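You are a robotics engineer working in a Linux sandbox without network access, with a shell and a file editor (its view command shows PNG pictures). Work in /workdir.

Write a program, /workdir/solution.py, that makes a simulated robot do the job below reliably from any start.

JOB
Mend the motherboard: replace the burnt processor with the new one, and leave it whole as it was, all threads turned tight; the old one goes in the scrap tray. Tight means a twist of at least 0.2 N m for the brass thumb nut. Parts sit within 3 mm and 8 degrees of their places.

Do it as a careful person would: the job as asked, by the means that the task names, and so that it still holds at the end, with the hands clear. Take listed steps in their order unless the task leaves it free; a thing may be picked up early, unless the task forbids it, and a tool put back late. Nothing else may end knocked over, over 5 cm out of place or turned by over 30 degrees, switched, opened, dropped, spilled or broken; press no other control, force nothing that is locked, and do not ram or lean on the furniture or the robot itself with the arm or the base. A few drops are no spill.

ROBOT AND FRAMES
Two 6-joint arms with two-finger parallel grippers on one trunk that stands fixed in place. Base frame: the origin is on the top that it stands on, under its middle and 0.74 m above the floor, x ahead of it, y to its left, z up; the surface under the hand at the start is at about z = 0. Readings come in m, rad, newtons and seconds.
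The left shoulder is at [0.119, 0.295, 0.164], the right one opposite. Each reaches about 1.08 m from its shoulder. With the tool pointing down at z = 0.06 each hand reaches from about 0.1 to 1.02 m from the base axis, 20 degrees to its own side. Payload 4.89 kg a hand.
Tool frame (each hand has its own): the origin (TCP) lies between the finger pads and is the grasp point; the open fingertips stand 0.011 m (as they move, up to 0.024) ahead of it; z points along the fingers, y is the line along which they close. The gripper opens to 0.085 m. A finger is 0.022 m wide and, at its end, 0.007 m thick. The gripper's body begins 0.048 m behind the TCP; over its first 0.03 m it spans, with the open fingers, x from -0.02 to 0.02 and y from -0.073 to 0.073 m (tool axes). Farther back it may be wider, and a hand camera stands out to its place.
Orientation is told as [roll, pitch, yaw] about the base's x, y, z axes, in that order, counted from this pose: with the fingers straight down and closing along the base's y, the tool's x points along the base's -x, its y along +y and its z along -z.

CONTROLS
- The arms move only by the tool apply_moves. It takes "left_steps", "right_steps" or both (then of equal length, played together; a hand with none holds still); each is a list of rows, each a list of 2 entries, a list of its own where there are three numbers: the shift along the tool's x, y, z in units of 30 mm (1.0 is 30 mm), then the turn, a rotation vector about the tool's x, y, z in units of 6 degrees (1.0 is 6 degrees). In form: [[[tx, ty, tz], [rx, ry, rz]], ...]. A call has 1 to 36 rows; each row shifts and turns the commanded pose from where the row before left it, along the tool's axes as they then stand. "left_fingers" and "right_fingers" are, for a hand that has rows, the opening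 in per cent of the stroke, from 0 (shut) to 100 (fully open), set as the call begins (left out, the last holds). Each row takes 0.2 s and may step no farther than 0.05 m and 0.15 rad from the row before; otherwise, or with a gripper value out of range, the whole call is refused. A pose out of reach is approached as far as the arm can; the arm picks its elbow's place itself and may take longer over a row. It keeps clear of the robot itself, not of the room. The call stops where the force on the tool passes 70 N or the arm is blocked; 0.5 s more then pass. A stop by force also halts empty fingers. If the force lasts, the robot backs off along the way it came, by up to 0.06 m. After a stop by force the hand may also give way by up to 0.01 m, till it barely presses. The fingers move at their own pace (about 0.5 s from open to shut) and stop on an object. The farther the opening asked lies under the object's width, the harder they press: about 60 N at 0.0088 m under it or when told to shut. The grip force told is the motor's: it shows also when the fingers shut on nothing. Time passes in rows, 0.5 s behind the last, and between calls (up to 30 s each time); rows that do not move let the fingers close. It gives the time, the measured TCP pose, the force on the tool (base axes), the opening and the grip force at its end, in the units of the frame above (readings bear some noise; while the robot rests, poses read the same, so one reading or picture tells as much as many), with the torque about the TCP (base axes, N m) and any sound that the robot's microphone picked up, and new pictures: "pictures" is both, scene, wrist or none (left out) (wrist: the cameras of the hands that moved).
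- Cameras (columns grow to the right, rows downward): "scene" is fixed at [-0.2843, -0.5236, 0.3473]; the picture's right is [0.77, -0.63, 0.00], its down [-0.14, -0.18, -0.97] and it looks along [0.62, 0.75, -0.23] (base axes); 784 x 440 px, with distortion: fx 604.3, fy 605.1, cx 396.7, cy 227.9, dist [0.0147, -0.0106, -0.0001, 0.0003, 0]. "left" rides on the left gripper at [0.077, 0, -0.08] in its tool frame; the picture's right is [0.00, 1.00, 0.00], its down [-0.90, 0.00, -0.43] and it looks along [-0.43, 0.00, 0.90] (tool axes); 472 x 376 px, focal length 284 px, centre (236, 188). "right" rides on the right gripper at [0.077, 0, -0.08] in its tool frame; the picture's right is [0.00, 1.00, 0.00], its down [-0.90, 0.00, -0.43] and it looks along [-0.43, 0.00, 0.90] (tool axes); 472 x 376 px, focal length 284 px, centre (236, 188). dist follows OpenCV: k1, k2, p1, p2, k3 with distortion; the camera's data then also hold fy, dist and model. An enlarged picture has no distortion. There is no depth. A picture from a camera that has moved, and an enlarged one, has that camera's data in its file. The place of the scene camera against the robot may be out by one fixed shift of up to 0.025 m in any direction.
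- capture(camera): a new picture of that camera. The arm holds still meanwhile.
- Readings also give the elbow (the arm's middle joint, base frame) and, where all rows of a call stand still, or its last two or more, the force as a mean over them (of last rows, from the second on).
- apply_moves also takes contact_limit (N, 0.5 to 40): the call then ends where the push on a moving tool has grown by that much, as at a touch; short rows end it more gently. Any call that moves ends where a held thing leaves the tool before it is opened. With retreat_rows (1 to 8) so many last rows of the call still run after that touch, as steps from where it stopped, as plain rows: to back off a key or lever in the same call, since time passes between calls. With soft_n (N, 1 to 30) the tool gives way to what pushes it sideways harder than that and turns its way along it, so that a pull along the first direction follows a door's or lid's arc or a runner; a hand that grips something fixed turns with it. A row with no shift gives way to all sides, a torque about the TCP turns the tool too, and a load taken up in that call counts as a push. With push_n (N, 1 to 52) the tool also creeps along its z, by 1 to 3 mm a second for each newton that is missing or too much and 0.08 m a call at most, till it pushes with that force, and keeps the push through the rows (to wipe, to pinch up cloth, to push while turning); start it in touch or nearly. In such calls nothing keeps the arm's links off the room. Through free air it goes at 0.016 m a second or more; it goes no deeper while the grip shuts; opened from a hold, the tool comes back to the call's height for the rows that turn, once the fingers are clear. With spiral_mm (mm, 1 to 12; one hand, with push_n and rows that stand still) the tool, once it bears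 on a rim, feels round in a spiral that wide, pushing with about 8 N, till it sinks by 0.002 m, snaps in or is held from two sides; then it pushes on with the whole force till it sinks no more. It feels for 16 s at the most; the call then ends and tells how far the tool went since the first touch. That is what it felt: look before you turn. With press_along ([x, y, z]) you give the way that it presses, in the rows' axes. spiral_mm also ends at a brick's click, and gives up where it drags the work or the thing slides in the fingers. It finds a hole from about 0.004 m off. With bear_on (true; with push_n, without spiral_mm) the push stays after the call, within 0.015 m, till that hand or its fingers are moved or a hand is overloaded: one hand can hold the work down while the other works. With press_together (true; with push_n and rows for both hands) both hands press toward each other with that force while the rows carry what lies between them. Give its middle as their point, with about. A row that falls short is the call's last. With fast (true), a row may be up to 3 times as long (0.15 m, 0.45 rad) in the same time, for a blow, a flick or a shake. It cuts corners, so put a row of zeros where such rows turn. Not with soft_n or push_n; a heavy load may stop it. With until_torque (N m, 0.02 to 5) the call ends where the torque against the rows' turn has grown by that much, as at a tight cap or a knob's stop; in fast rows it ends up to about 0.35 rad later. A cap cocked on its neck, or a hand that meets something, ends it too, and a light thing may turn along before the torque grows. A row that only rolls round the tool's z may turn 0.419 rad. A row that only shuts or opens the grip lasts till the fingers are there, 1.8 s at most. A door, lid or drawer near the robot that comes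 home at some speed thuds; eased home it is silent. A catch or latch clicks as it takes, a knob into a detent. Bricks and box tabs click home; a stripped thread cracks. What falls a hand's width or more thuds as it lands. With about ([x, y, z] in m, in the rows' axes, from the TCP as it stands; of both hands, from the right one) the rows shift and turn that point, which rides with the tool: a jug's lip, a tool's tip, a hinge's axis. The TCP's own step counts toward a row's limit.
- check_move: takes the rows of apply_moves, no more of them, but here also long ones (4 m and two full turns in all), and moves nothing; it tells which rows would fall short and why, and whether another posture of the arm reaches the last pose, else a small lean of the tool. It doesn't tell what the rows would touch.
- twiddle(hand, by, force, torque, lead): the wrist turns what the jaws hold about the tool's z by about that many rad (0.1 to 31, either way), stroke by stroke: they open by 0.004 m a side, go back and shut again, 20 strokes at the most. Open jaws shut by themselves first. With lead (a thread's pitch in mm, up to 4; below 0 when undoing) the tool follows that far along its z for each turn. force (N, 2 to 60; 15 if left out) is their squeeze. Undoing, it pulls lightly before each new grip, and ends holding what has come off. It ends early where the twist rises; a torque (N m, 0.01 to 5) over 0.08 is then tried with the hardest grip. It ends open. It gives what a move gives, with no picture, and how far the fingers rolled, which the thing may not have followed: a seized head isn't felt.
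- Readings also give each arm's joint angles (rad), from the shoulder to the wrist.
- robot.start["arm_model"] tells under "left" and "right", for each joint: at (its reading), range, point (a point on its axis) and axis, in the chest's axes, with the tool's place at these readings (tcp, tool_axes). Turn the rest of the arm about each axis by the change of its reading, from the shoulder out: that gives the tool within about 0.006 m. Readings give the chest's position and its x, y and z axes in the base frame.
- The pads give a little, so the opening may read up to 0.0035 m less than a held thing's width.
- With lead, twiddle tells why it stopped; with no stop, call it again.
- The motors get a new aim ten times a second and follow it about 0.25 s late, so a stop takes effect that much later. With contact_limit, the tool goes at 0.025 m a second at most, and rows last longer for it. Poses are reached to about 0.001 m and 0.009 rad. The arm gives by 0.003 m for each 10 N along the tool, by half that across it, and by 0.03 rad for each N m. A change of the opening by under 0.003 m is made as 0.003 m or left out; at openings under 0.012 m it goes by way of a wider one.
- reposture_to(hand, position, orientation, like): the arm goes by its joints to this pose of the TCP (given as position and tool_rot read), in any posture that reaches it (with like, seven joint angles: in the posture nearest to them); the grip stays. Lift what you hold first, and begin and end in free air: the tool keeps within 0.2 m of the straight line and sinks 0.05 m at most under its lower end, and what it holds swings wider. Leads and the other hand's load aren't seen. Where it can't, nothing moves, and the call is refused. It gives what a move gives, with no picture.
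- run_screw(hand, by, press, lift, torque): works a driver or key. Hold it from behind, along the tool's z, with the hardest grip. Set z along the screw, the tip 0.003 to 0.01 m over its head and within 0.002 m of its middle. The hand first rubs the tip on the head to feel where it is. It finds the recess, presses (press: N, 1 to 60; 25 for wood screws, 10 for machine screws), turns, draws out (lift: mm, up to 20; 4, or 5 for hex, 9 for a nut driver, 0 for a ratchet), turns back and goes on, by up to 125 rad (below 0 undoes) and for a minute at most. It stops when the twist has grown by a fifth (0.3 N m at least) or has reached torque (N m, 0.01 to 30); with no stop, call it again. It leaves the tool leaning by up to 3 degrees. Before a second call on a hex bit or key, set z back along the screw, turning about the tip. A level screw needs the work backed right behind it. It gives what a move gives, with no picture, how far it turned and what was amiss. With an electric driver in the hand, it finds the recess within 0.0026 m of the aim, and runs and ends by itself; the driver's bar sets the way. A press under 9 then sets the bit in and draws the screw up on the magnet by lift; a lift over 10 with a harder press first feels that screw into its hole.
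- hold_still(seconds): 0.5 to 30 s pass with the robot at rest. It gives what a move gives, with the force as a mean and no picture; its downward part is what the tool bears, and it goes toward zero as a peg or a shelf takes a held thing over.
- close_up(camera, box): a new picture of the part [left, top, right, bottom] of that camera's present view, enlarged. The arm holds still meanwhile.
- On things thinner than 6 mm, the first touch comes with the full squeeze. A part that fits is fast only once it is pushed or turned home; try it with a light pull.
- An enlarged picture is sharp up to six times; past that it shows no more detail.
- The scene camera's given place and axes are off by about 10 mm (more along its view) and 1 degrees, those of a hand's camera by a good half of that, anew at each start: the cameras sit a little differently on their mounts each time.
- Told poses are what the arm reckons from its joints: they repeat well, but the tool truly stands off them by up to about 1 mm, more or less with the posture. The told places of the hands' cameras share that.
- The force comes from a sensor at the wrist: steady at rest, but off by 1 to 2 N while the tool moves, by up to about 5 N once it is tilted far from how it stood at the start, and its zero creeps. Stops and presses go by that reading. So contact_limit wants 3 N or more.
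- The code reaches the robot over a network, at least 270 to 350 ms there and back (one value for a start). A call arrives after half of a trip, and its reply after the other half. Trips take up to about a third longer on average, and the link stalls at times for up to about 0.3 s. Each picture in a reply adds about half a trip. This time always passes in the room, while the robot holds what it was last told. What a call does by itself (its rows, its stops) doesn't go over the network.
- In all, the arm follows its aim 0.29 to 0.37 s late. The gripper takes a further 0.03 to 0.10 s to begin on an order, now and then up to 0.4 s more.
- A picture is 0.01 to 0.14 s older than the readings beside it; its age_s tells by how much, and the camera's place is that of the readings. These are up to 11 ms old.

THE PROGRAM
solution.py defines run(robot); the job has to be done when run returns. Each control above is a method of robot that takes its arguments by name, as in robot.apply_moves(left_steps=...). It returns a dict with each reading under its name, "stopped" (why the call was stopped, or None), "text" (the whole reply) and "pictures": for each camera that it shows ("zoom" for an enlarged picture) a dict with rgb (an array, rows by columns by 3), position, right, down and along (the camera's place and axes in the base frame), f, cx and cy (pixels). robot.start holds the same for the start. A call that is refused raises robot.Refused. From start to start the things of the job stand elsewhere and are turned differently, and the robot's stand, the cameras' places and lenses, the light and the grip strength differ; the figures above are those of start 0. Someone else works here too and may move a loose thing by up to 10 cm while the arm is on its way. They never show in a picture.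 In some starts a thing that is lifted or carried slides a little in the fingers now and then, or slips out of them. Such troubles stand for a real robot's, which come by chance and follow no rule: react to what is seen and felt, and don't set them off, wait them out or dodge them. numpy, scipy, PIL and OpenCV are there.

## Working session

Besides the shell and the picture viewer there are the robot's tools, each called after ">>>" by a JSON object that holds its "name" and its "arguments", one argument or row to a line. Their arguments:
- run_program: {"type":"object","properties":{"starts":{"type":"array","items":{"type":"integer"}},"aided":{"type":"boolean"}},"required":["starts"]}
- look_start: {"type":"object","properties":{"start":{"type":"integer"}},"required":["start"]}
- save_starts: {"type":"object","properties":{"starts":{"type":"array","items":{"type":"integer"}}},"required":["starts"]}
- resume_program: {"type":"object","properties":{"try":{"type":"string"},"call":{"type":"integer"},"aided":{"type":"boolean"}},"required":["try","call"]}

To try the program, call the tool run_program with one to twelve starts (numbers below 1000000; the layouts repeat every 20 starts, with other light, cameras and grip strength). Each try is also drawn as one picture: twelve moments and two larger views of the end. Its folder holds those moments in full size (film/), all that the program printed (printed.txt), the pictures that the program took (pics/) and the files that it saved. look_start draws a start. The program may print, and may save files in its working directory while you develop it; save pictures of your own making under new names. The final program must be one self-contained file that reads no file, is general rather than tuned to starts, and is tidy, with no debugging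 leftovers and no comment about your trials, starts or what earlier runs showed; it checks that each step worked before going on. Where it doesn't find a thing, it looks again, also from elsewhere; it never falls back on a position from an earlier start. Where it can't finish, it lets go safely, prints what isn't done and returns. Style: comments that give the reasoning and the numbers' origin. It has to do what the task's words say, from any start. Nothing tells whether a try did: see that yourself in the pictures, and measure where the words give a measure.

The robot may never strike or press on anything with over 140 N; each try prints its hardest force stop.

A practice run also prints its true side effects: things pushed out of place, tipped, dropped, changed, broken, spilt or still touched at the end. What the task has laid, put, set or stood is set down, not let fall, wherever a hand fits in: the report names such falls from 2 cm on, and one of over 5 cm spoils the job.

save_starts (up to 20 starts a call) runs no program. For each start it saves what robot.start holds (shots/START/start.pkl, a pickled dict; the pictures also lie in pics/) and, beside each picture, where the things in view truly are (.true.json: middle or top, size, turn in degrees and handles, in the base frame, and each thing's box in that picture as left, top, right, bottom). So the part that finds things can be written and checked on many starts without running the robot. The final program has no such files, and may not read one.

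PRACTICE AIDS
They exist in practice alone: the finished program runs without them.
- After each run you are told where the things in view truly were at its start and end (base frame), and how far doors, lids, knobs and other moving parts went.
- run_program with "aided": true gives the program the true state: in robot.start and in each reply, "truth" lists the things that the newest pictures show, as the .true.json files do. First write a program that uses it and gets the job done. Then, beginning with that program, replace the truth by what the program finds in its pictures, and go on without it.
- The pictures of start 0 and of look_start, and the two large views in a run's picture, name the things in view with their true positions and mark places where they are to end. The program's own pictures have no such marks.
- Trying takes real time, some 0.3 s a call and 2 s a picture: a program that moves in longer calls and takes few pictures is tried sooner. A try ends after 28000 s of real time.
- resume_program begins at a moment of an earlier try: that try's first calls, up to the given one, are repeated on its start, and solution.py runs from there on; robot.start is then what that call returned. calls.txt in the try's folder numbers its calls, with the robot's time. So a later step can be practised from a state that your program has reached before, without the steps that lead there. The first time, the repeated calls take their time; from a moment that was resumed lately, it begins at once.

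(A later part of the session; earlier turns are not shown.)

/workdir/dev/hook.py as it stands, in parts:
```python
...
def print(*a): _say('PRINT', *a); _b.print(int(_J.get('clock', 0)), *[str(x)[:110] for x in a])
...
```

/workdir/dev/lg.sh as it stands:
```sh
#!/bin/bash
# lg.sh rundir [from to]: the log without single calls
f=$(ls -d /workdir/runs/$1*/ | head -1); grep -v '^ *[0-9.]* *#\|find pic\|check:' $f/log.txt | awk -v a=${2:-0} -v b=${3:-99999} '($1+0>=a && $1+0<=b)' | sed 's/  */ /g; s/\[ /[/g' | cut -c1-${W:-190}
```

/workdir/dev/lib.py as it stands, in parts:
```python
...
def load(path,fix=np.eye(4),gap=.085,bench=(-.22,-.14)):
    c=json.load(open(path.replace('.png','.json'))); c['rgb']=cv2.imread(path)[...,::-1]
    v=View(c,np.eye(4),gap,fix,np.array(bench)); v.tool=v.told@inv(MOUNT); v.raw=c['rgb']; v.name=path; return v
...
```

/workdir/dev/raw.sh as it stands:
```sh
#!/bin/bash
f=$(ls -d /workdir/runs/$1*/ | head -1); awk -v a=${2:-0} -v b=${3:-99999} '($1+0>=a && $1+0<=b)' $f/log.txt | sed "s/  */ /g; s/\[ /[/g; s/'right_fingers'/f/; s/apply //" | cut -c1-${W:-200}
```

```bash
cd /workdir && W=230 dev/lg.sh 021_start19 60 420 | head -30; echo; W=230 dev/lg.sh 021_start36 850 1030 | grep -v 'LOCATE'; echo;  W=230 dev/lg.sh 021_start37 590 720
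```

```text
 63.0 SIGHT fan True [165.8 50.4 67.9][-0.1 0. 0. ] T [165 50 83] y-90.0 t0
 70.9 GRIP fan [165.7 50.4 67.9][-0.1 0. -0. ] in tool [0. -0.2 21.5] T [165 50 83] y-90.0 t0
 73.7 FREE_PLACE fan
 73.7 PLACE [170. 230. 0.][0. 0. 44.9]
 73.7 SET_DOWN fan
 77.3 PRINT DROP fan [163.7 104. 105.4][0.3 0.3 13. ]
 78.7 PRINT The fan has slipped out of the fingers.
 80.3 LOCATE fan
 80.3 PRINT Looking for the fan.
 83.8 SUSPECTS pic 59 [[-10, 16, 25], [106, 96, 25], [122, 129, 25]] T [175 147 30] y-70.0 t21
 83.8 INSPECT fan False at [-10. 16. 25.] None T [175 147 30] y-70.0 t21
 109.5 INSPECT fan False at [106. 96. 25.] pic 77 best mid [152.6 119. 54.7] tilt 70 col 0.95 met 0.29 t 7 T [175 147 30] y-70.0 t21
 138.3 INSPECT fan False at [122. 129. 25.] pic 89 best mid [141. 142.9 7.5] tilt 81 col 1.00 met 0.33 t 7 T [175 147 30] y-70.0 t21
 167.4 INSPECT fan False at [164. 104. 30.] pic 101 best mid [175.2 147.1 29.4] tilt 21 col 0.91 met 0.79 t 9 T [175 147 30] y-70.0 t21
 182.7 SUSPECTS pic 105 [[172, 147, 0], [274, 117, 0], [257, 115, 25]] T [175 147 30] y-70.0 t21
 206.2 INSPECT fan False at [172. 147. -0.] pic 117 best mid [175.3 147.1 28.9] tilt 21 col 0.94 met 0.80 t 10 T [175 147 30] y-70.0 t21
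 238.2 INSPECT fan False at [274. 117. -0.] pic 129 best mid [277.5 103.4 -9.4] tilt 90 col 0.91 met 0.25 t 8 T [175 147 30] y-70.0 t21
 252.8 SUSPECTS pic 133 [[256, -21, 25], [277, 0, 0], [98, 72, 0]] T [175 147 30] y-70.0 t21
 275.9 INSPECT fan False at [256. -21. 25.] pic 145 best mid [249.8 -3.7 -6.1] tilt 72 col 0.87 met 0.30 t 7 T [175 147 30] y-70.0 t21
 305.1 INSPECT fan False at [277. -0. -0.] pic 157 best mid [286.2 50.8 -21.3] tilt 73 col 1.00 met 0.30 t 8 T [175 147 30] y-70.0 t21
 337.5 INSPECT fan False at [98. 72. -0.] pic 170 best mid [90.9 16.1 -12.2] tilt 94 col 0.80 met 0.51 t 9 T [175 147 30] y-70.0 t21
 354.5 SUSPECTS pic 174 [[101, 71, 0], [101, 24, 0], [106, 26, 25]] T [175 147 30] y-70.0 t21
 383.4 INSPECT fan False at [101. 24. -0.] pic 187 best mid [86.7 -0.2 61.9] tilt 78 col 0.91 met 0.29 t 9 T [175 147 30] y-70.0 t21
 398.2 SUSPECTS pic 191 [[279, 28, 0], [281, 36, 25], [280, -39, 0]] T [175 147 30] y-70.0 t21

 851.7 SIGHT new processor True [39.7 -110.4 16.4][-0. 0.1 -27.7] T [40 -110 19] y-118.0 t0
 860.2 GRIP new processor [39.5 -110.4 16.3][0. -0. -27.8] in tool [0.6 0.2 19.4] T [40 -109 19] y-118.0 t0
 862.7 OFFER new processor
 867.7 PRINT DROP new processor [126.2 15.2 92.6][-0. 0.2 -10.1]
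 869.1 PRINT The new processor has slipped out of the fingers.
 870.8 PICK new processor
 870.8 PRINT Looking for the new processor.
 874.5 SUSPECTS pic 452 [[121, -32, 0], [164, 113, 0], [359, -69, 25]] T [121 -31 3] y83.0 t180
 898.2 INSPECT new processor True at [121. -32. -0.] pic 464 best mid [121.1 -31.7 2.6] tilt 180 col 0.95 met 0.80 t 5 took mid [121. -32. 3.] tilt 180 T [121 -31 3] y83.0 t180
 898.2 SET_RIGHT new processor
 898.2 DRAG_OUT new processor
 917.2 PRINT Looking for the new processor.
 921.4 SUSPECTS pic 474 [[114, -41, 0], [168, 117, 0]] T [115 -40 3] y83.0 t180
 945.6 INSPECT new processor True at [114. -41. 0.] pic 486 best mid [114.4 -40.3 2.6] tilt 180 col 0.89 met 0.70 t 5 took mid [114. -40. 3.] tilt 180 T [115 -40 3] y83.0 t180
 945.6 SET_RIGHT new processor
 965.0 PRINT Looking for the new processor.
 970.6 SUSPECTS pic 498 [[114, -40, 0], [169, 117, 0]] T [114 -39 3] y84.0 t180
 994.4 INSPECT new processor True at [114. -40. 0.] pic 510 best mid [114.3 -39.3 2.9] tilt 180 col 0.89 met 0.68 t 6 took mid [114. -39. 3.] tilt 180 T [114 -39 3] y84.0 t180
 994.4 SET_RIGHT new processor
1018.1 PRINT Looking for the new processor.
1024.2 SUSPECTS pic 522 [[114, -40, 0], [164, 96, 25]] T [114 -39 3] y84.0 t180

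 590.1 SIGHT scrap tray True [250. -119.9 -0.2][-0.1 0.1 90. ] T [250 -120 13] y-90.0 t0
 590.1 PICK burnt processor
 590.1 LOCATE burnt processor
 596.1 SIGHT burnt processor True [165.2 149.7 26. ][-0. -0. -0.1] T [165 150 29] y-90.0 t0
 604.3 GRIP burnt processor [164.9 149.9 25.8][-0. -0. 0.1] in tool [0.5 0.2 19.7] T [165 150 29] y-90.0 t0
 609.5 PRINT DROP burnt processor [165.2 149.6 56.2][0. -0.1 0. ]
 610.9 PRINT The burnt processor has slipped out of the fingers.
 612.5 LOCATE scrap tray
 617.8 SIGHT scrap tray True [250. -119.8 -0.2][-0.2 0.1 90. ] T [250 -120 13] y-90.0 t0
 617.8 PICK burnt processor
 617.8 LOCATE burnt processor
 617.8 PRINT Looking for the burnt processor.
 623.9 SUSPECTS pic 358 [[170, 148, 25]] T [170 147 31] y-75.0 t5
 646.6 INSPECT burnt processor True at [170. 148. 25.] pic 370 best mid [170.2 147.5 30.4] tilt 0 col 0.93 met 0.73 t 5 took mid [170. 147. 30.] tilt 0 T [170 147 31] y-75.0 t5
 669.1 LOCATE burnt processor
 669.1 PRINT Looking for the burnt processor.
 676.8 SUSPECTS pic 382 [[170, 148, 25], [245, 217, 25]] T [170 147 31] y-75.0 t5
 699.9 INSPECT burnt processor True at [170. 148. 25.] pic 394 best mid [170.3 147.5 30.3] tilt 0 col 0.94 met 0.74 t 5 took mid [170. 147. 30.] tilt 0 T [170 147 31] y-75.0 t5
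 716.7 LOCATE burnt processor
 716.7 PRINT Looking for the burnt processor.
```

```bash
cd /workdir && W=200 dev/lg.sh 021_start35 1150 1700 | grep -v 'LOCATE\|PICK'; W=210 dev/raw.sh 021_start35 1455 1545 | grep -v 'check:\|find pic\|close_up' | head -70
```

```text
1151.0 SIGHT heat sink True [350.4 -369.2 0.3][0.1 -0. 0.4] T [349 -369 13] y-90.0 t0
1159.0 GRIP heat sink [350.8 -369.4 0.3][-0.1 0. 0.3] in tool [0.1 -0.1 32.2] T [350 -369 13] y-90.0 t0
1161.4 OFFER heat sink
1174.1 HELD heat sink change [-0.2 0.2 -0. ][0.4 -0. -0.1] middle [165.6 151.2 64.8][0.2 -0.2 0.3] T [165 150 64] y-90.0 t0
1183.3 HELD heat sink change [0.4 0.1 -0.2][0. -0. -0.] middle [165.7 150.8 45.1][-0.1 -0.2 -0.3] T [165 150 45] y-91.0 t1
1196.4 MISFIT heat sink 0.53 [0.4 -0.3 -0.1][0.3 -0.6 -0.5] T [165 150 45] y-91.0 t0
1196.4 PUT_ON clamp bar
1204.2 SIGHT clamp bar True [420. -259.9 0. ][-0. 0. -0.3] T [419 -259 5] y-90.0 t0
1212.0 GRIP clamp bar [420.3 -259.8 0. ][0. -0. -0.4] in tool [-0. 0.1 27.3] T [419 -259 5] y-90.0 t0
1214.3 OFFER clamp bar
1226.0 HELD clamp bar change [0.4 0.2 0.1][0.1 0.1 0. ] middle [165.1 151.4 109.8][0.1 -0. 0.1] T [165 151 110] y-90.0 t0
1237.8 HELD clamp bar change [-0.1 -0.1 -0.1][-0.3 0. -0. ] middle [165.2 151.6 60.7][-0. -0. 0.1] T [165 151 61] y-90.0 t0
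1250.7 MISFIT clamp bar 0.78 [0.6 0.4 0.1][0.1 -4.2 0.6] T [165 151 61] y-89.0 t0
1250.7 SCREW_ON first thumb nut
1250.7 PUT_ON first thumb nut
1257.8 SIGHT first thumb nut True [190.6 -1. 0.1][0. 0. -0.1] T [219 310 8] y-70.0 t0 [190 -2 8] y70.0 t0
1265.3 GRIP first thumb nut [190.7 -0.7 0.1][0. -0. 0.] in tool [-0.1 -0. 26.6] T [219 310 8] y-70.0 t0 [190 -2 8] y70.0 t0
1267.7 OFFER first thumb nut
1272.2 HELD first thumb nut change [-0.2 -0.2 -0. ][0.3 0. 0. ] middle [165.7 101.5 110.6][0.2 -0.2 0. ] T [219 310 8] y-70.0 t0 [165 100 111] y70.0 t0
1282.3 HELD first thumb nut change [0. -0. 0.][0.1 0. 0. ] middle [165.3 100.9 79. ][0.3 0.3 -0. ] T [219 310 8] y-70.0 t0 [165 100 79] y70.0 t0
1295.4 NUT 5.22 T [219 310 8] y-70.0 t0 [165 100 78] y97.0 t0
1310.3 NUT 4.46 T [219 310 8] y-70.0 t0 [165 100 77] y124.0 t0
1326.5 NUT 3.59 T [219 310 8] y-70.0 t0 [165 100 76] y151.0 t0
1343.0 NUT 2.51 T [219 310 8] y-70.0 t0 [165 100 75] y-180.0 t0
1358.0 NUT 1.93 T [219 310 8] y-70.0 t0 [165 100 74] y-152.0 t0
1371.5 NUT 0.79 T [219 310 8] y-70.0 t0 [165 100 73] y-123.0 t0
1382.0 NUT 0.54 T [219 310 8] y-70.0 t0 [165 100 73] y160.0 t0
1385.3 SCREW_ON second thumb nut
1385.3 PUT_ON second thumb nut
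1393.5 SIGHT second thumb nut True [219.9 310.7 0.1][0. -0. -0.1] T [219 310 8] y-70.0 t0 [165 100 73] y160.0 t0
1401.7 GRIP second thumb nut [219.6 310.6 0.2][0. 0. 0.1] in tool [-0.3 -0.3 26.3] T [219 310 8] y-70.0 t0 [165 100 73] y160.0 t0
1404.0 OFFER second thumb nut
1409.6 PRINT DROP second thumb nut [202.9 262.7 28. ][-0. 0. 0.1]
1410.9 PRINT The second thumb nut has slipped out of the fingers.
1412.4 PRINT Looking for the second thumb nut.
1416.3 SUSPECTS pic 801 [[222, 314, 0]] T [222 313 8] y-25.0 t0 [165 100 73] y160.0 t0
1438.3 INSPECT second thumb nut True at [222. 314. 0.] pic 813 best mid [222. 313.3 7.8] tilt 0 col 1.00 met 0.81 t 9 took mid [222. 313. 8.] tilt 0 T [222 313 8] y-25.0 t0 [165 100 73] y160.0 t0
1458.7 GRIP second thumb nut [222.7 313.4 0.1][0. 0. 0.1] in tool [0. -0.3 26.5] T [222 313 8] y-24.0 t0 [165 100 73] y160.0 t0
1461.1 OFFER second thumb nut
1470.2 HELD second thumb nut change [-0.4 0.1 -0.1][-0. -0.1 0. ] middle [164.8 201.4 111.3][0. -0.1 0.1] T [165 201 111] y-24.0 t0 [165 100 73] y160.0 t0
1474.3 HELD second thumb nut change [0.2 0.1 -0.1][-0.1 0.1 -0. ] middle [165.8 201.3 99.6][-0. 0. 0.1] T [166 200 100] y-24.0 t0 [165 100 73] y160.0 t0
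1481.6 HELD second thumb nut change [-0.1 0.3 0.4][0.3 0.1 -0. ] middle [165.4 201.2 78.7][-0.1 -0.1 0. ] T [165 200 79] y-24.0 t0 [165 100 73] y160.0 t0
1495.5 NUT 5.05 T [165 200 78] y103.0 t0 [165 100 73] y160.0 t0
1507.3 NUT 4.73 T [165 200 78] y-132.0 t0 [165 100 73] y160.0 t0
1520.4 NUT 3.86 T [165 200 77] y-6.0 t0 [165 100 73] y160.0 t0
1533.4 NUT 3.4 T [165 200 76] y120.0 t0 [165 100 73] y160.0 t0
1547.8 NUT 2.37 T [165 200 76] y-114.0 t0 [165 100 73] y160.0 t0
1560.9 NUT 2.18 T [165 200 75] y13.0 t0 [165 100 73] y160.0 t0
1573.9 NUT 1.07 T [165 200 74] y138.0 t0 [165 100 73] y160.0 t0
1586.2 NUT 0.97 T [165 200 74] y26.0 t0 [165 100 73] y160.0 t0
1596.7 NUT 1.13 T [165 200 74] y25.0 t0 [165 100 73] y160.0 t0
1607.3 NUT 0.99 T [165 200 74] y25.0 t0 [165 100 73] y160.0 t0
1618.3 NUT 1.04 T [165 200 74] y25.0 t0 [165 100 73] y160.0 t0
1629.1 NUT 1.14 T [165 200 74] y25.0 t0 [165 100 73] y160.0 t0
1639.4 NUT 1.01 T [165 200 74] y25.0 t0 [165 100 73] y160.0 t0
1650.0 NUT 1.0 T [165 200 74] y25.0 t0 [165 100 73] y160.0 t0
1660.6 NUT 1.21 T [165 200 74] y25.0 t0 [165 100 73] y160.0 t0
1673.2 NUT 0.62 T [165 200 74] y-95.0 t0 [165 100 73] y160.0 t0
1673.2 PRINT Stopped: the second thumb nut does not run down its thread. Not done: the second thumb nut screwed on; the thumb nuts turned tight; the fan pushed on; the scrap tray checked.
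1673.2 WITHDRAW 
1455.2 #817 2 [221.7 313.3 51. ] [0.2 0.1 90.1] F [0.7, 0.6, 0.5] Mz -0.01 gap 38.1 0.0 
1457.3 #818 6 {'contact_limit': 5} [222.3 313.2 26.6] [-0.1 -0.2 90.1] F [0.4, 1.0, 0.3] Mz 0.01 gap 38.1 0.0 
1458.7 #819 1 {f: 18.4} [222.4 313.3 26.6] [-0.1 -0.2 90.1] F [0.8, 0.8, 0.4] Mz 0.01 gap 25.6 38.9 
1458.7 GRIP second thumb nut [222.7 313.4 0.1][0. 0. 0.1] in tool [0. -0.3 26.5] T [222 313 8] y-24.0 t0 [165 100 73] y160.0 t0
1461.1 #821 4 [222.4 313.1 38.7] [-0.1 -0.2 90.1] F [0.5, -0.1, -0.2] Mz -0.01 gap 25.6 39.0 
1461.1 OFFER second thumb nut
1470.2 #831 25 [164.9 201.3 130.4] [-0.1 -0.2 90.1] F [1.0, 0.2, 0.4] Mz 0.02 gap 25.6 39.4 
1470.2 HELD second thumb nut change [-0.4 0.1 -0.1][-0. -0.1 0. ] middle [164.8 201.4 111.3][0. -0.1 0.1] T [165 201 111] y-24.0 t0 [165 100 73] y160.0 t0
1472.5 #833 3 {'contact_limit': 8} [165.7 201. 122.6] [-0.1 -0.2 90.1] F [0.4, 0.8, 0.1] Mz 0.02 gap 25.6 39.2 
1474.3 #834 15 {'contact_limit': 5} [165.7 201.1 118.8] [-0.1 -0.2 90.1] F [0.0, 0.1, 0.1] Mz 0.0 gap 25.6 39.2 >> stopped in row 5 (right hand): the force on the tool changed by as much as was asked; the comma
1474.3 HELD second thumb nut change [0.2 0.1 -0.1][-0.1 0.1 -0. ] middle [165.8 201.3 99.6][-0. 0. 0.1] T [166 200 100] y-24.0 t0 [165 100 73] y160.0 t0
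1481.6 #836 2 {'push_n': 6, 'spiral_mm': 4} [165.3 200.8 97.5] [-0.3 0.1 90. ] F [0.7, 0.4, 0.9] Mz 0.01 gap 25.6 39.0 >> the right tool went since the first touch: [-0.0001, 0.0001, -0.0002] / stopped in row 2
1481.6 HELD second thumb nut change [-0.1 0.3 0.4][0.3 0.1 -0. ] middle [165.4 201.2 78.7][-0.1 -0.1 0. ] T [165 200 79] y-24.0 t0 [165 100 73] y160.0 t0
1483.7 #838 1 {f: 44.7} [165.3 200.8 97.5] [-0.4 0. 90. ] F [0.9, 0.6, 0.3] Mz 0.0 gap 38.4 0.0 
1486.0 #839 7 [165.2 200.9 97.2] [0.3 0.3 -125.4] F [0.2, 0.4, 0.6] Mz 0.0 gap 38.4 0.1 
1487.4 #840 1 {f: 24.2} [165.2 200.8 97.2] [0.3 0.3 -125.6] F [0.7, 0.5, 0.9] Mz 0.01 gap 25.3 23.3 
1488.5 #841 1 [165.2 200.8 97.2] [0.3 0.3 -125.6] F [0.2, -0.2, 3.2] Mz -0.01 gap 25.3 22.0 
1491.7 #842 15 {'until_torque': 0.1} [165.4 200.9 96.7] [-0.1 -0.2 0.2] F [-0.1, 0.6, 3.2] Mz 0.03 gap 25.3 22.6 >> right hand out of reach, approached as far as the arm can: row 11 (row 11: the arm would meet 
1493.0 #843 1 {f: 44.7} [165.4 200.8 95.3] [-0.1 -0.1 0.6] F [0.1, 0.3, 0.4] Mz 0.03 gap 38.4 0.1 
1494.2 #844 5 [165.5 200.8 95.4] [-0.1 -0.1 0.6] F [0.5, 0.2, 0.6] Mz 0.02 gap 38.4 0.0 >> right hand out of reach, approached as far as the arm can: row 1 (row 1: the arm would meet the other arm; short by 0.0
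1495.5 #845 2 [165.5 200.6 97.5] [-0.1 -0.2 0.6] F [0.3, 0.3, 0.4] Mz 0.01 gap 38.4 0.0 
1495.5 NUT 5.05 T [165 200 78] y103.0 t0 [165 100 73] y160.0 t0
1499.1 #847 10 [165.6 200.5 97. ] [0.1 0.1 -125.6] F [0.6, -0.1, 0.5] Mz 0.0 gap 38.4 0.1 
1500.5 #848 1 {f: 24.2} [165.4 200.7 97.2] [0.1 0.1 -125.8] F [0.5, 0.2, 0.6] Mz 0.0 gap 25.3 27.0 
1501.6 #849 1 [165.4 200.7 97.1] [0.1 0.1 -125.7] F [0.4, -0.7, 3.2] Mz 0.02 gap 25.3 27.0 
1504.8 #850 15 {'until_torque': 0.1} [165.2 200.7 96.6] [0.1 -0.1 0.1] F [0.4, 0.2, 3.7] Mz 0.03 gap 25.3 27.2 >> right hand out of reach, approached as far as the arm can: row 11 (row 11: the arm would meet th
1506.2 #851 1 {f: 44.7} [165.3 200.8 95.4] [0.1 -0.1 0.4] F [0.7, 0.7, 0.9] Mz 0.02 gap 38.4 0.0 
1507.3 #852 5 [165.3 200.8 95.4] [0.1 -0.1 0.4] F [0.5, 0.6, 0.9] Mz 0.01 gap 38.4 0.0 >> right hand out of reach, approached as far as the arm can: row 1 (row 1: the arm would meet the other arm; short by 0.0 
1507.3 NUT 4.73 T [165 200 78] y-132.0 t0 [165 100 73] y160.0 t0
1510.9 #854 10 [165.5 200.8 95.2] [0. 0.2 -125.9] F [1.0, 0.2, 0.0] Mz 0.01 gap 38.4 0.0 
1512.3 #855 1 {f: 24.2} [165.3 200.8 95.4] [0.2 0.5 -125.8] F [0.4, -0.1, 0.3] Mz 0.0 gap 25.6 26.9 
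1513.4 #856 1 [165.3 200.8 95.4] [0.2 0.5 -125.8] F [0.0, -0.3, 2.8] Mz 0.0 gap 25.6 27.1 
1516.5 #857 15 {'until_torque': 0.1} [165.2 200.9 94.6] [0. -0.2 0.4] F [0.8, 0.4, 3.3] Mz 0.03 gap 25.6 27.4 >> right hand out of reach, approached as far as the arm can: row 11 (row 11: the arm would meet the
1517.9 #858 1 {f: 44.7} [165. 200.7 93.6] [0. -0.2 0.4] F [0.5, 0.8, 1.1] Mz 0.0 gap 38.4 0.1 
1519.0 #859 5 [165. 200.7 93.7] [0. -0.2 0.4] F [0.5, 0.8, 0.8] Mz 0.0 gap 38.4 0.1 >> right hand out of reach, approached as far as the arm can: row 1 (row 1: the arm would meet the other arm; short by 0.0 m a
1520.4 #860 2 [165.3 200.9 94.8] [0. -0.2 0.4] F [0.5, 0.6, 0.7] Mz 0.0 gap 38.4 0.1 
1520.4 NUT 3.86 T [165 200 77] y-6.0 t0 [165 100 73] y160.0 t0
1523.9 #862 10 [165.3 200.9 94.8] [0.1 -0.1 -125.4] F [0.4, 0.3, 0.5] Mz 0.02 gap 38.4 0.1 
1525.3 #863 1 {f: 24.2} [165.3 200.9 94.8] [0.1 -0.1 -125.5] F [0.8, 0.4, 0.5] Mz 0.02 gap 25.9 27.2 
1526.4 #864 1 [165.3 200.9 94.8] [0.1 -0.1 -125.5] F [0.4, -0.3, 2.8] Mz 0.02 gap 25.9 27.7 
1529.6 #865 15 {'until_torque': 0.1} [165.3 200.7 94.1] [0.2 0. 0.5] F [0.4, -0.2, 3.2] Mz 0.03 gap 25.9 27.1 >> right hand out of reach, approached as far as the arm can: row 11 (row 11: the arm would meet the
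1530.9 #866 1 {f: 44.7} [165.3 200.7 93.1] [0.2 0. 0.4] F [0.8, 0.4, 0.2] Mz 0.01 gap 37.8 0.1 
1532.0 #867 5 [165.3 200.7 93.2] [0.2 0. 0.4] F [0.5, 0.2, 0.3] Mz 0.01 gap 37.8 0.0 >> right hand out of reach, approached as far as the arm can: row 1 (row 1: the arm would meet the other arm; short by 0.0 m 
1533.4 #868 2 [165.1 201.7 94.2] [0.2 0. 0.4] F [0.0, 0.4, 0.4] Mz 0.01 gap 37.8 0.1 
1533.4 NUT 3.4 T [165 200 76] y120.0 t0 [165 100 73] y160.0 t0
1537.0 #870 10 [165.3 201.8 94.6] [0.1 -0.2 -125.5] F [0.0, 0.7, 0.4] Mz 0.0 gap 37.8 0.0 
1538.3 #871 2 [165.4 200.9 94.1] [-0.2 0.2 -125.6] F [0.5, 1.3, 0.2] Mz 0.0 gap 37.8 0.1 
1539.7 #872 1 {f: 24.2} [165.3 200.6 94.9] [-0.2 0.1 -125.6] F [0.2, 0.9, 0.4] Mz 0.03 gap 25.6 26.7 
1540.8 #873 1 [165.3 200.6 94.9] [-0.2 0.1 -125.6] F [0.1, 0.5, 3.1] Mz 0.03 gap 25.6 27.2 
1544.0 #874 15 {'until_torque': 0.1} [165.4 200.9 94.1] [0. -0.2 -0.1] F [0.3, 0.2, 3.4] Mz 0.03 gap 25.6 26.8 >> right hand out of reach, approached as far as the arm can: row 11 (row 11: the arm would meet th
```

```bash
cd /workdir && for r in runs/01[5-9]*/ runs/02*/; do n=$(grep -v 'check:' $r/log.txt | grep -c 'other arm'); m=$(grep 'check:' $r/log.txt | grep -c 'other arm'); b=$(grep ' CAL ' $r/log.txt | sed 's/.*\] \[/[/' | cut -c1-20); echo $r $n $m $b; done; cat dev/room.py | head -30; ls runs/018_start12/pics | head -20; W=330 dev/raw.sh 021_start35 0 1300 | grep -v check: | grep 'other arm' | head -5
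```

```text
runs/015_start0/ 10 0 [165.6 149.8 -1.9][
runs/015_start1/ 0 2 [165. 50.2 -0.8][
runs/015_start2/ 0 0 [164.6 -50.3 -0.1][
runs/015_start3/ 0 0 [164.7 50.9 -0.5][
runs/015_start5/ 2 4 [165.5 -49.8 -0.9][
runs/015_start6/ 0 6 [165.1 49.8 -0.4][
runs/015_start7/ 0 2 [165.3 -49.9 -0.6][
runs/015_start8/ 0 4 [165.1 50. -0.4][
runs/016_start0/ 11 0 [165.7 149.8 0. ][
runs/016_start10/ 0 10 [165.4 50.3 0. ][
runs/016_start2/ 0 24 [164.6 -50.3 0. ][
runs/016_start3/ 0 1 [164.8 50.9 0. ][
runs/016_start4/ 2 4 [164.9 50.2 0. ][
runs/016_start5/ 0 44 [165.5 -49.8 0. ][
runs/016_start6/ 0 0 [165.1 49.8 0. ][
runs/016_start9/ 0 0 [164.9 149.9 0. ][
runs/017_start11/ 0 1 [164.8 50.1 0. ][
runs/017_start12/ 0 35 [164.9 50.2 0. ][
runs/017_start13/ 0 0 [165. 50. 0.][0.
runs/017_start14/ 0 1 [165.2 50.5 0. ][
runs/018_start12/ 0 0
runs/018_start13/ 0 0
runs/019_start15/ 10 45 [165.2 150.1 0. ][
runs/019_start16/ 0 10 [165.2 100.4 0. ][
runs/019_start17/ 0 0 [164.8 150.5 0. ][
runs/019_start18/ 0 7 [164.6 -49.6 0. ][
runs/020_start18/ 0 12
runs/021_start19/ 0 3 [165.6 50.3 0. ][
runs/021_start21/ 0 5 [164.8 50.4 0. ][
runs/021_start22/ 0 53 [165.2 -49.6 0. ][
runs/021_start35/ 51 67 [165.5 151. 0. ][
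runs/021_start36/ 0 8 [164.9 99.6 0. ][
runs/021_start37/ 10 15 [164.8 150. 0. ][
import pickle,numpy as np,cv2
out=[]
for i in (1,4,7,10,17,19):
    c=pickle.load(open(f'shots/{i}/start.pkl','rb'))['pictures']['scene']
    xs=np.arange(0.8,-0.2,-0.004); ys=np.arange(1.0,-1.0,-0.004)
    P=np.stack([*np.meshgrid(xs,ys,indexing='ij'),np.zeros((len(xs),len(ys)))],-1)
    d=P-c['position']; z=d@c['along']
    im=cv2.remap(c['rgb'],(c['cx']+c['f']*(d@c['right'])/z).astype('f4'),(c['cy']+c['fy']*(d@c['down'])/z).astype('f4'),1)
    for y in np.arange(-0.8,0.9,0.2): cv2.line(im,(int((1-y)/0.004),0),(int((1-y)/0.004),250),(255,255,0),1); cv2.putText(im,'%.1f'%y,(int((1-y)/0.004),245),0,0.35,(255,255,255))
    for x in np.arange(0,0.7,0.2): cv2.line(im,(0,int((0.8-x)/0.004)),(500,int((0.8-x)/0.004)),(255,255,0),1)
    cv2.putText(im,str(i),(5,20),0,0.7,(255,0,0),2); out.append(im)
cv2.imwrite('pics/m.png',np.vstack([np.hstack(out[:3]),np.hstack(out[3:])])[...,::-1])
000_left.json
000_left.png
000_right.json
000_right.png
000_scene.json
000_scene.png
005_right.json
005_right.png
007_right.json
007_right.png
012_right.json
012_right.png
014_right.json
014_right.png
 464.8 #255 19 {f: 100.0} [113.1 171.6 134.7] [0. 0.1 177.2] F [0.8, 0.5, -0.1] Mz -0.02 gap 85.1 0.0 >> right hand out of reach, approached as far as the arm can: row 16 (row 16: the arm would meet the other arm; short by 0.005 m and 0.052 rad)
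 839.1 #446 9 [165.3 201.8 90.9] [-0.1 0.1 0.4] F [0.9, 0.4, 0.6] Mz 0.0 gap 38.4 0.1 >> right hand out of reach, approached as far as the arm can: row 5 (row 5: the arm would meet the other arm; short by 0.0 m and 0.262 rad)
 842.2 #449 5 [165.2 200.7 91.8] [-0.1 0.1 0.5] F [1.5, 1.1, 0.4] Mz 0.01 gap 38.4 0.1 >> right hand out of reach, approached as far as the arm can: row 1 (row 1: the arm would meet the other arm; short by 0.0 m and 0.332 rad)
 851.4 #453 15 [164.2 201.6 92.2] [-0.3 0. 0.8] F [0.7, 0.6, -0.2] Mz 0.0 gap 38.4 0.1 >> right hand out of reach, approached as far as the arm can: row 11 (row 11: the arm would meet the other arm; short by 0.0 m and 0.14 rad)
 861.9 #458 15 [164.2 200.9 93.1] [0. -0.5 0.9] F [0.8, 0.6, -0.1] Mz 0.01 gap 37.8 0.1 >> right hand out of reach, approached as far as the arm can: row 11 (row 11: the arm would meet the other arm; short by 0.0 m and 0.14 rad)
```

```bash
cd /workdir && python3 - <<'E'
import pickle,numpy as np,cv2,glob
np.set_printoptions(precision=3,suppress=True,linewidth=200)
s=pickle.load(open('shots/15/start.pkl','rb'))
print(s['arm_model']['left']); print(s['left_position'],s['left_joint angles'])
for k in range(20):
    s=pickle.load(open('shots/%d/start.pkl'%k,'rb')); print(k,s['left_position'],s['left_joint angles'][:1],s['right_position'],np.array(s['pictures']['scene']['position']))
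ims=[cv2.resize(cv2.imread(glob.glob('shots/%d/pics/*scene.png'%k)[0]),(490,275)) for k in range(20)]
cv2.imwrite('pics/m.png',np.vstack([np.hstack(ims[i:i+4]) for i in range(0,20,4)]))
E
```

```text
{'at': [-0.37402, 0.16371, 0.00017, 1.56382, 1.72665, 1.57045, -0.3742], 'range': [[-2.96706, 2.96706], [-1.65806, 1.95477], [0.0, 0.0], [0.03491, 2.86234], [-1.15192, 4.76475], [-2.96706, 2.96706], [-3.05433, 3.05433]], 'point': [[0.06, 0.42, 0.0], [0.1104, 0.2915, 0.0], [0.1104, 0.2915, 0.0], [0.127, 0.4388, 0.4194], [0.4874, 0.5803, 0.3582], [0.5338, 0.4621, 0.3582], [0.6269, 0.4985, 0.2581]], 'axis': [[0.0, 0.0, -1.0], [-0.3654, 0.9308, 0.0], [0.0, 0.0, 0.0], [-0.3654, 0.9308, 0.0], [0.3654, -0.9308, 0.0], [0.9308, 0.3654, -0.0008], [0.0006, 0.0005, 1.0]], 'slides': [False, False, False, False, False, False, False], 'tcp': [0.6268, 0.4985, 0.1161], 'tool_axes': [[-1.0, 0.0001, 0.0006], [0.0001, 1.0, -0.0005], [-0.0006, -0.0005, -1.0]]}
[0.6268, 0.4985, 0.2801] [-0.374, 0.164, 0.0, 1.564, 1.726, 1.571, -0.374]
0 [0.4426, 0.4511, 0.32] [-0.438] [0.5584, -0.0552, 0.3433] [-0.284 -0.524  0.347]
1 [0.6025, 0.1989, 0.3298] [0.155] [0.5385, -0.4107, 0.3615] [-0.076 -0.014  0.812]
2 [0.5597, -0.0384, 0.3287] [0.543] [0.3494, -0.5386, 0.2961] [0.219 0.638 0.365]
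3 [0.5482, 0.1163, 0.2808] [0.321] [0.5343, -0.3228, 0.2904] [-0.031  0.142  0.992]
4 [0.634, 0.0929, 0.2924] [0.314] [0.5876, -0.3626, 0.32] [-0.095 -0.003  0.797]
5 [0.5609, -0.0115, 0.3381] [0.508] [0.473, -0.5681, 0.3641] [0.077 0.622 0.441]
6 [0.4728, 0.0467, 0.387] [0.492] [0.4866, -0.368, 0.3864] [-0.096  0.013  1.049]
7 [0.468, -0.0818, 0.374] [0.679] [0.4271, -0.6, 0.3687] [-0.126 -0.223  1.114]
8 [0.558, 0.061, 0.3303] [0.405] [0.4854, -0.2816, 0.335] [-0.262  0.336  0.816]
9 [0.5824, 0.4837, 0.3275] [-0.379] [0.5584, 0.0504, 0.3069] [-0.285 -0.251  0.839]
10 [0.4645, 0.0956, 0.353] [0.415] [0.48, -0.3926, 0.3531] [-0.145 -0.1    1.067]
11 [0.5592, 0.048, 0.3357] [0.424] [0.6159, -0.3631, 0.3497] [-0.088 -0.011  0.802]
12 [0.5428, 0.1399, 0.3103] [0.283] [0.617, -0.3318, 0.2781] [-0.272 -0.619  0.703]
13 [0.4649, 0.0943, 0.3709] [0.417] [0.6085, -0.3894, 0.3691] [-0.033  0.05   1.074]
14 [0.6382, 0.0922, 0.2898] [0.312] [0.5673, -0.4196, 0.3535] [-0.311  0.206  0.863]
15 [0.6268, 0.4985, 0.2801] [-0.374] [0.4742, -0.0128, 0.3862] [-0.229 -0.105  0.941]
16 [0.5034, 0.2484, 0.3704] [0.084] [0.5811, -0.1502, 0.3032] [-0.066  0.171  0.995]
17 [0.4559, 0.5617, 0.3688] [-0.668] [0.388, 0.0165, 0.3742] [-0.177  0.156  1.054]
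18 [0.5586, -0.0557, 0.3158] [0.567] [0.4047, -0.6261, 0.3835] [-0.361  0.226  0.687]
19 [0.558, 0.0491, 0.3105] [0.422] [0.5541, -0.4429, 0.3098] [-0.096 -0.028  1.061]
```

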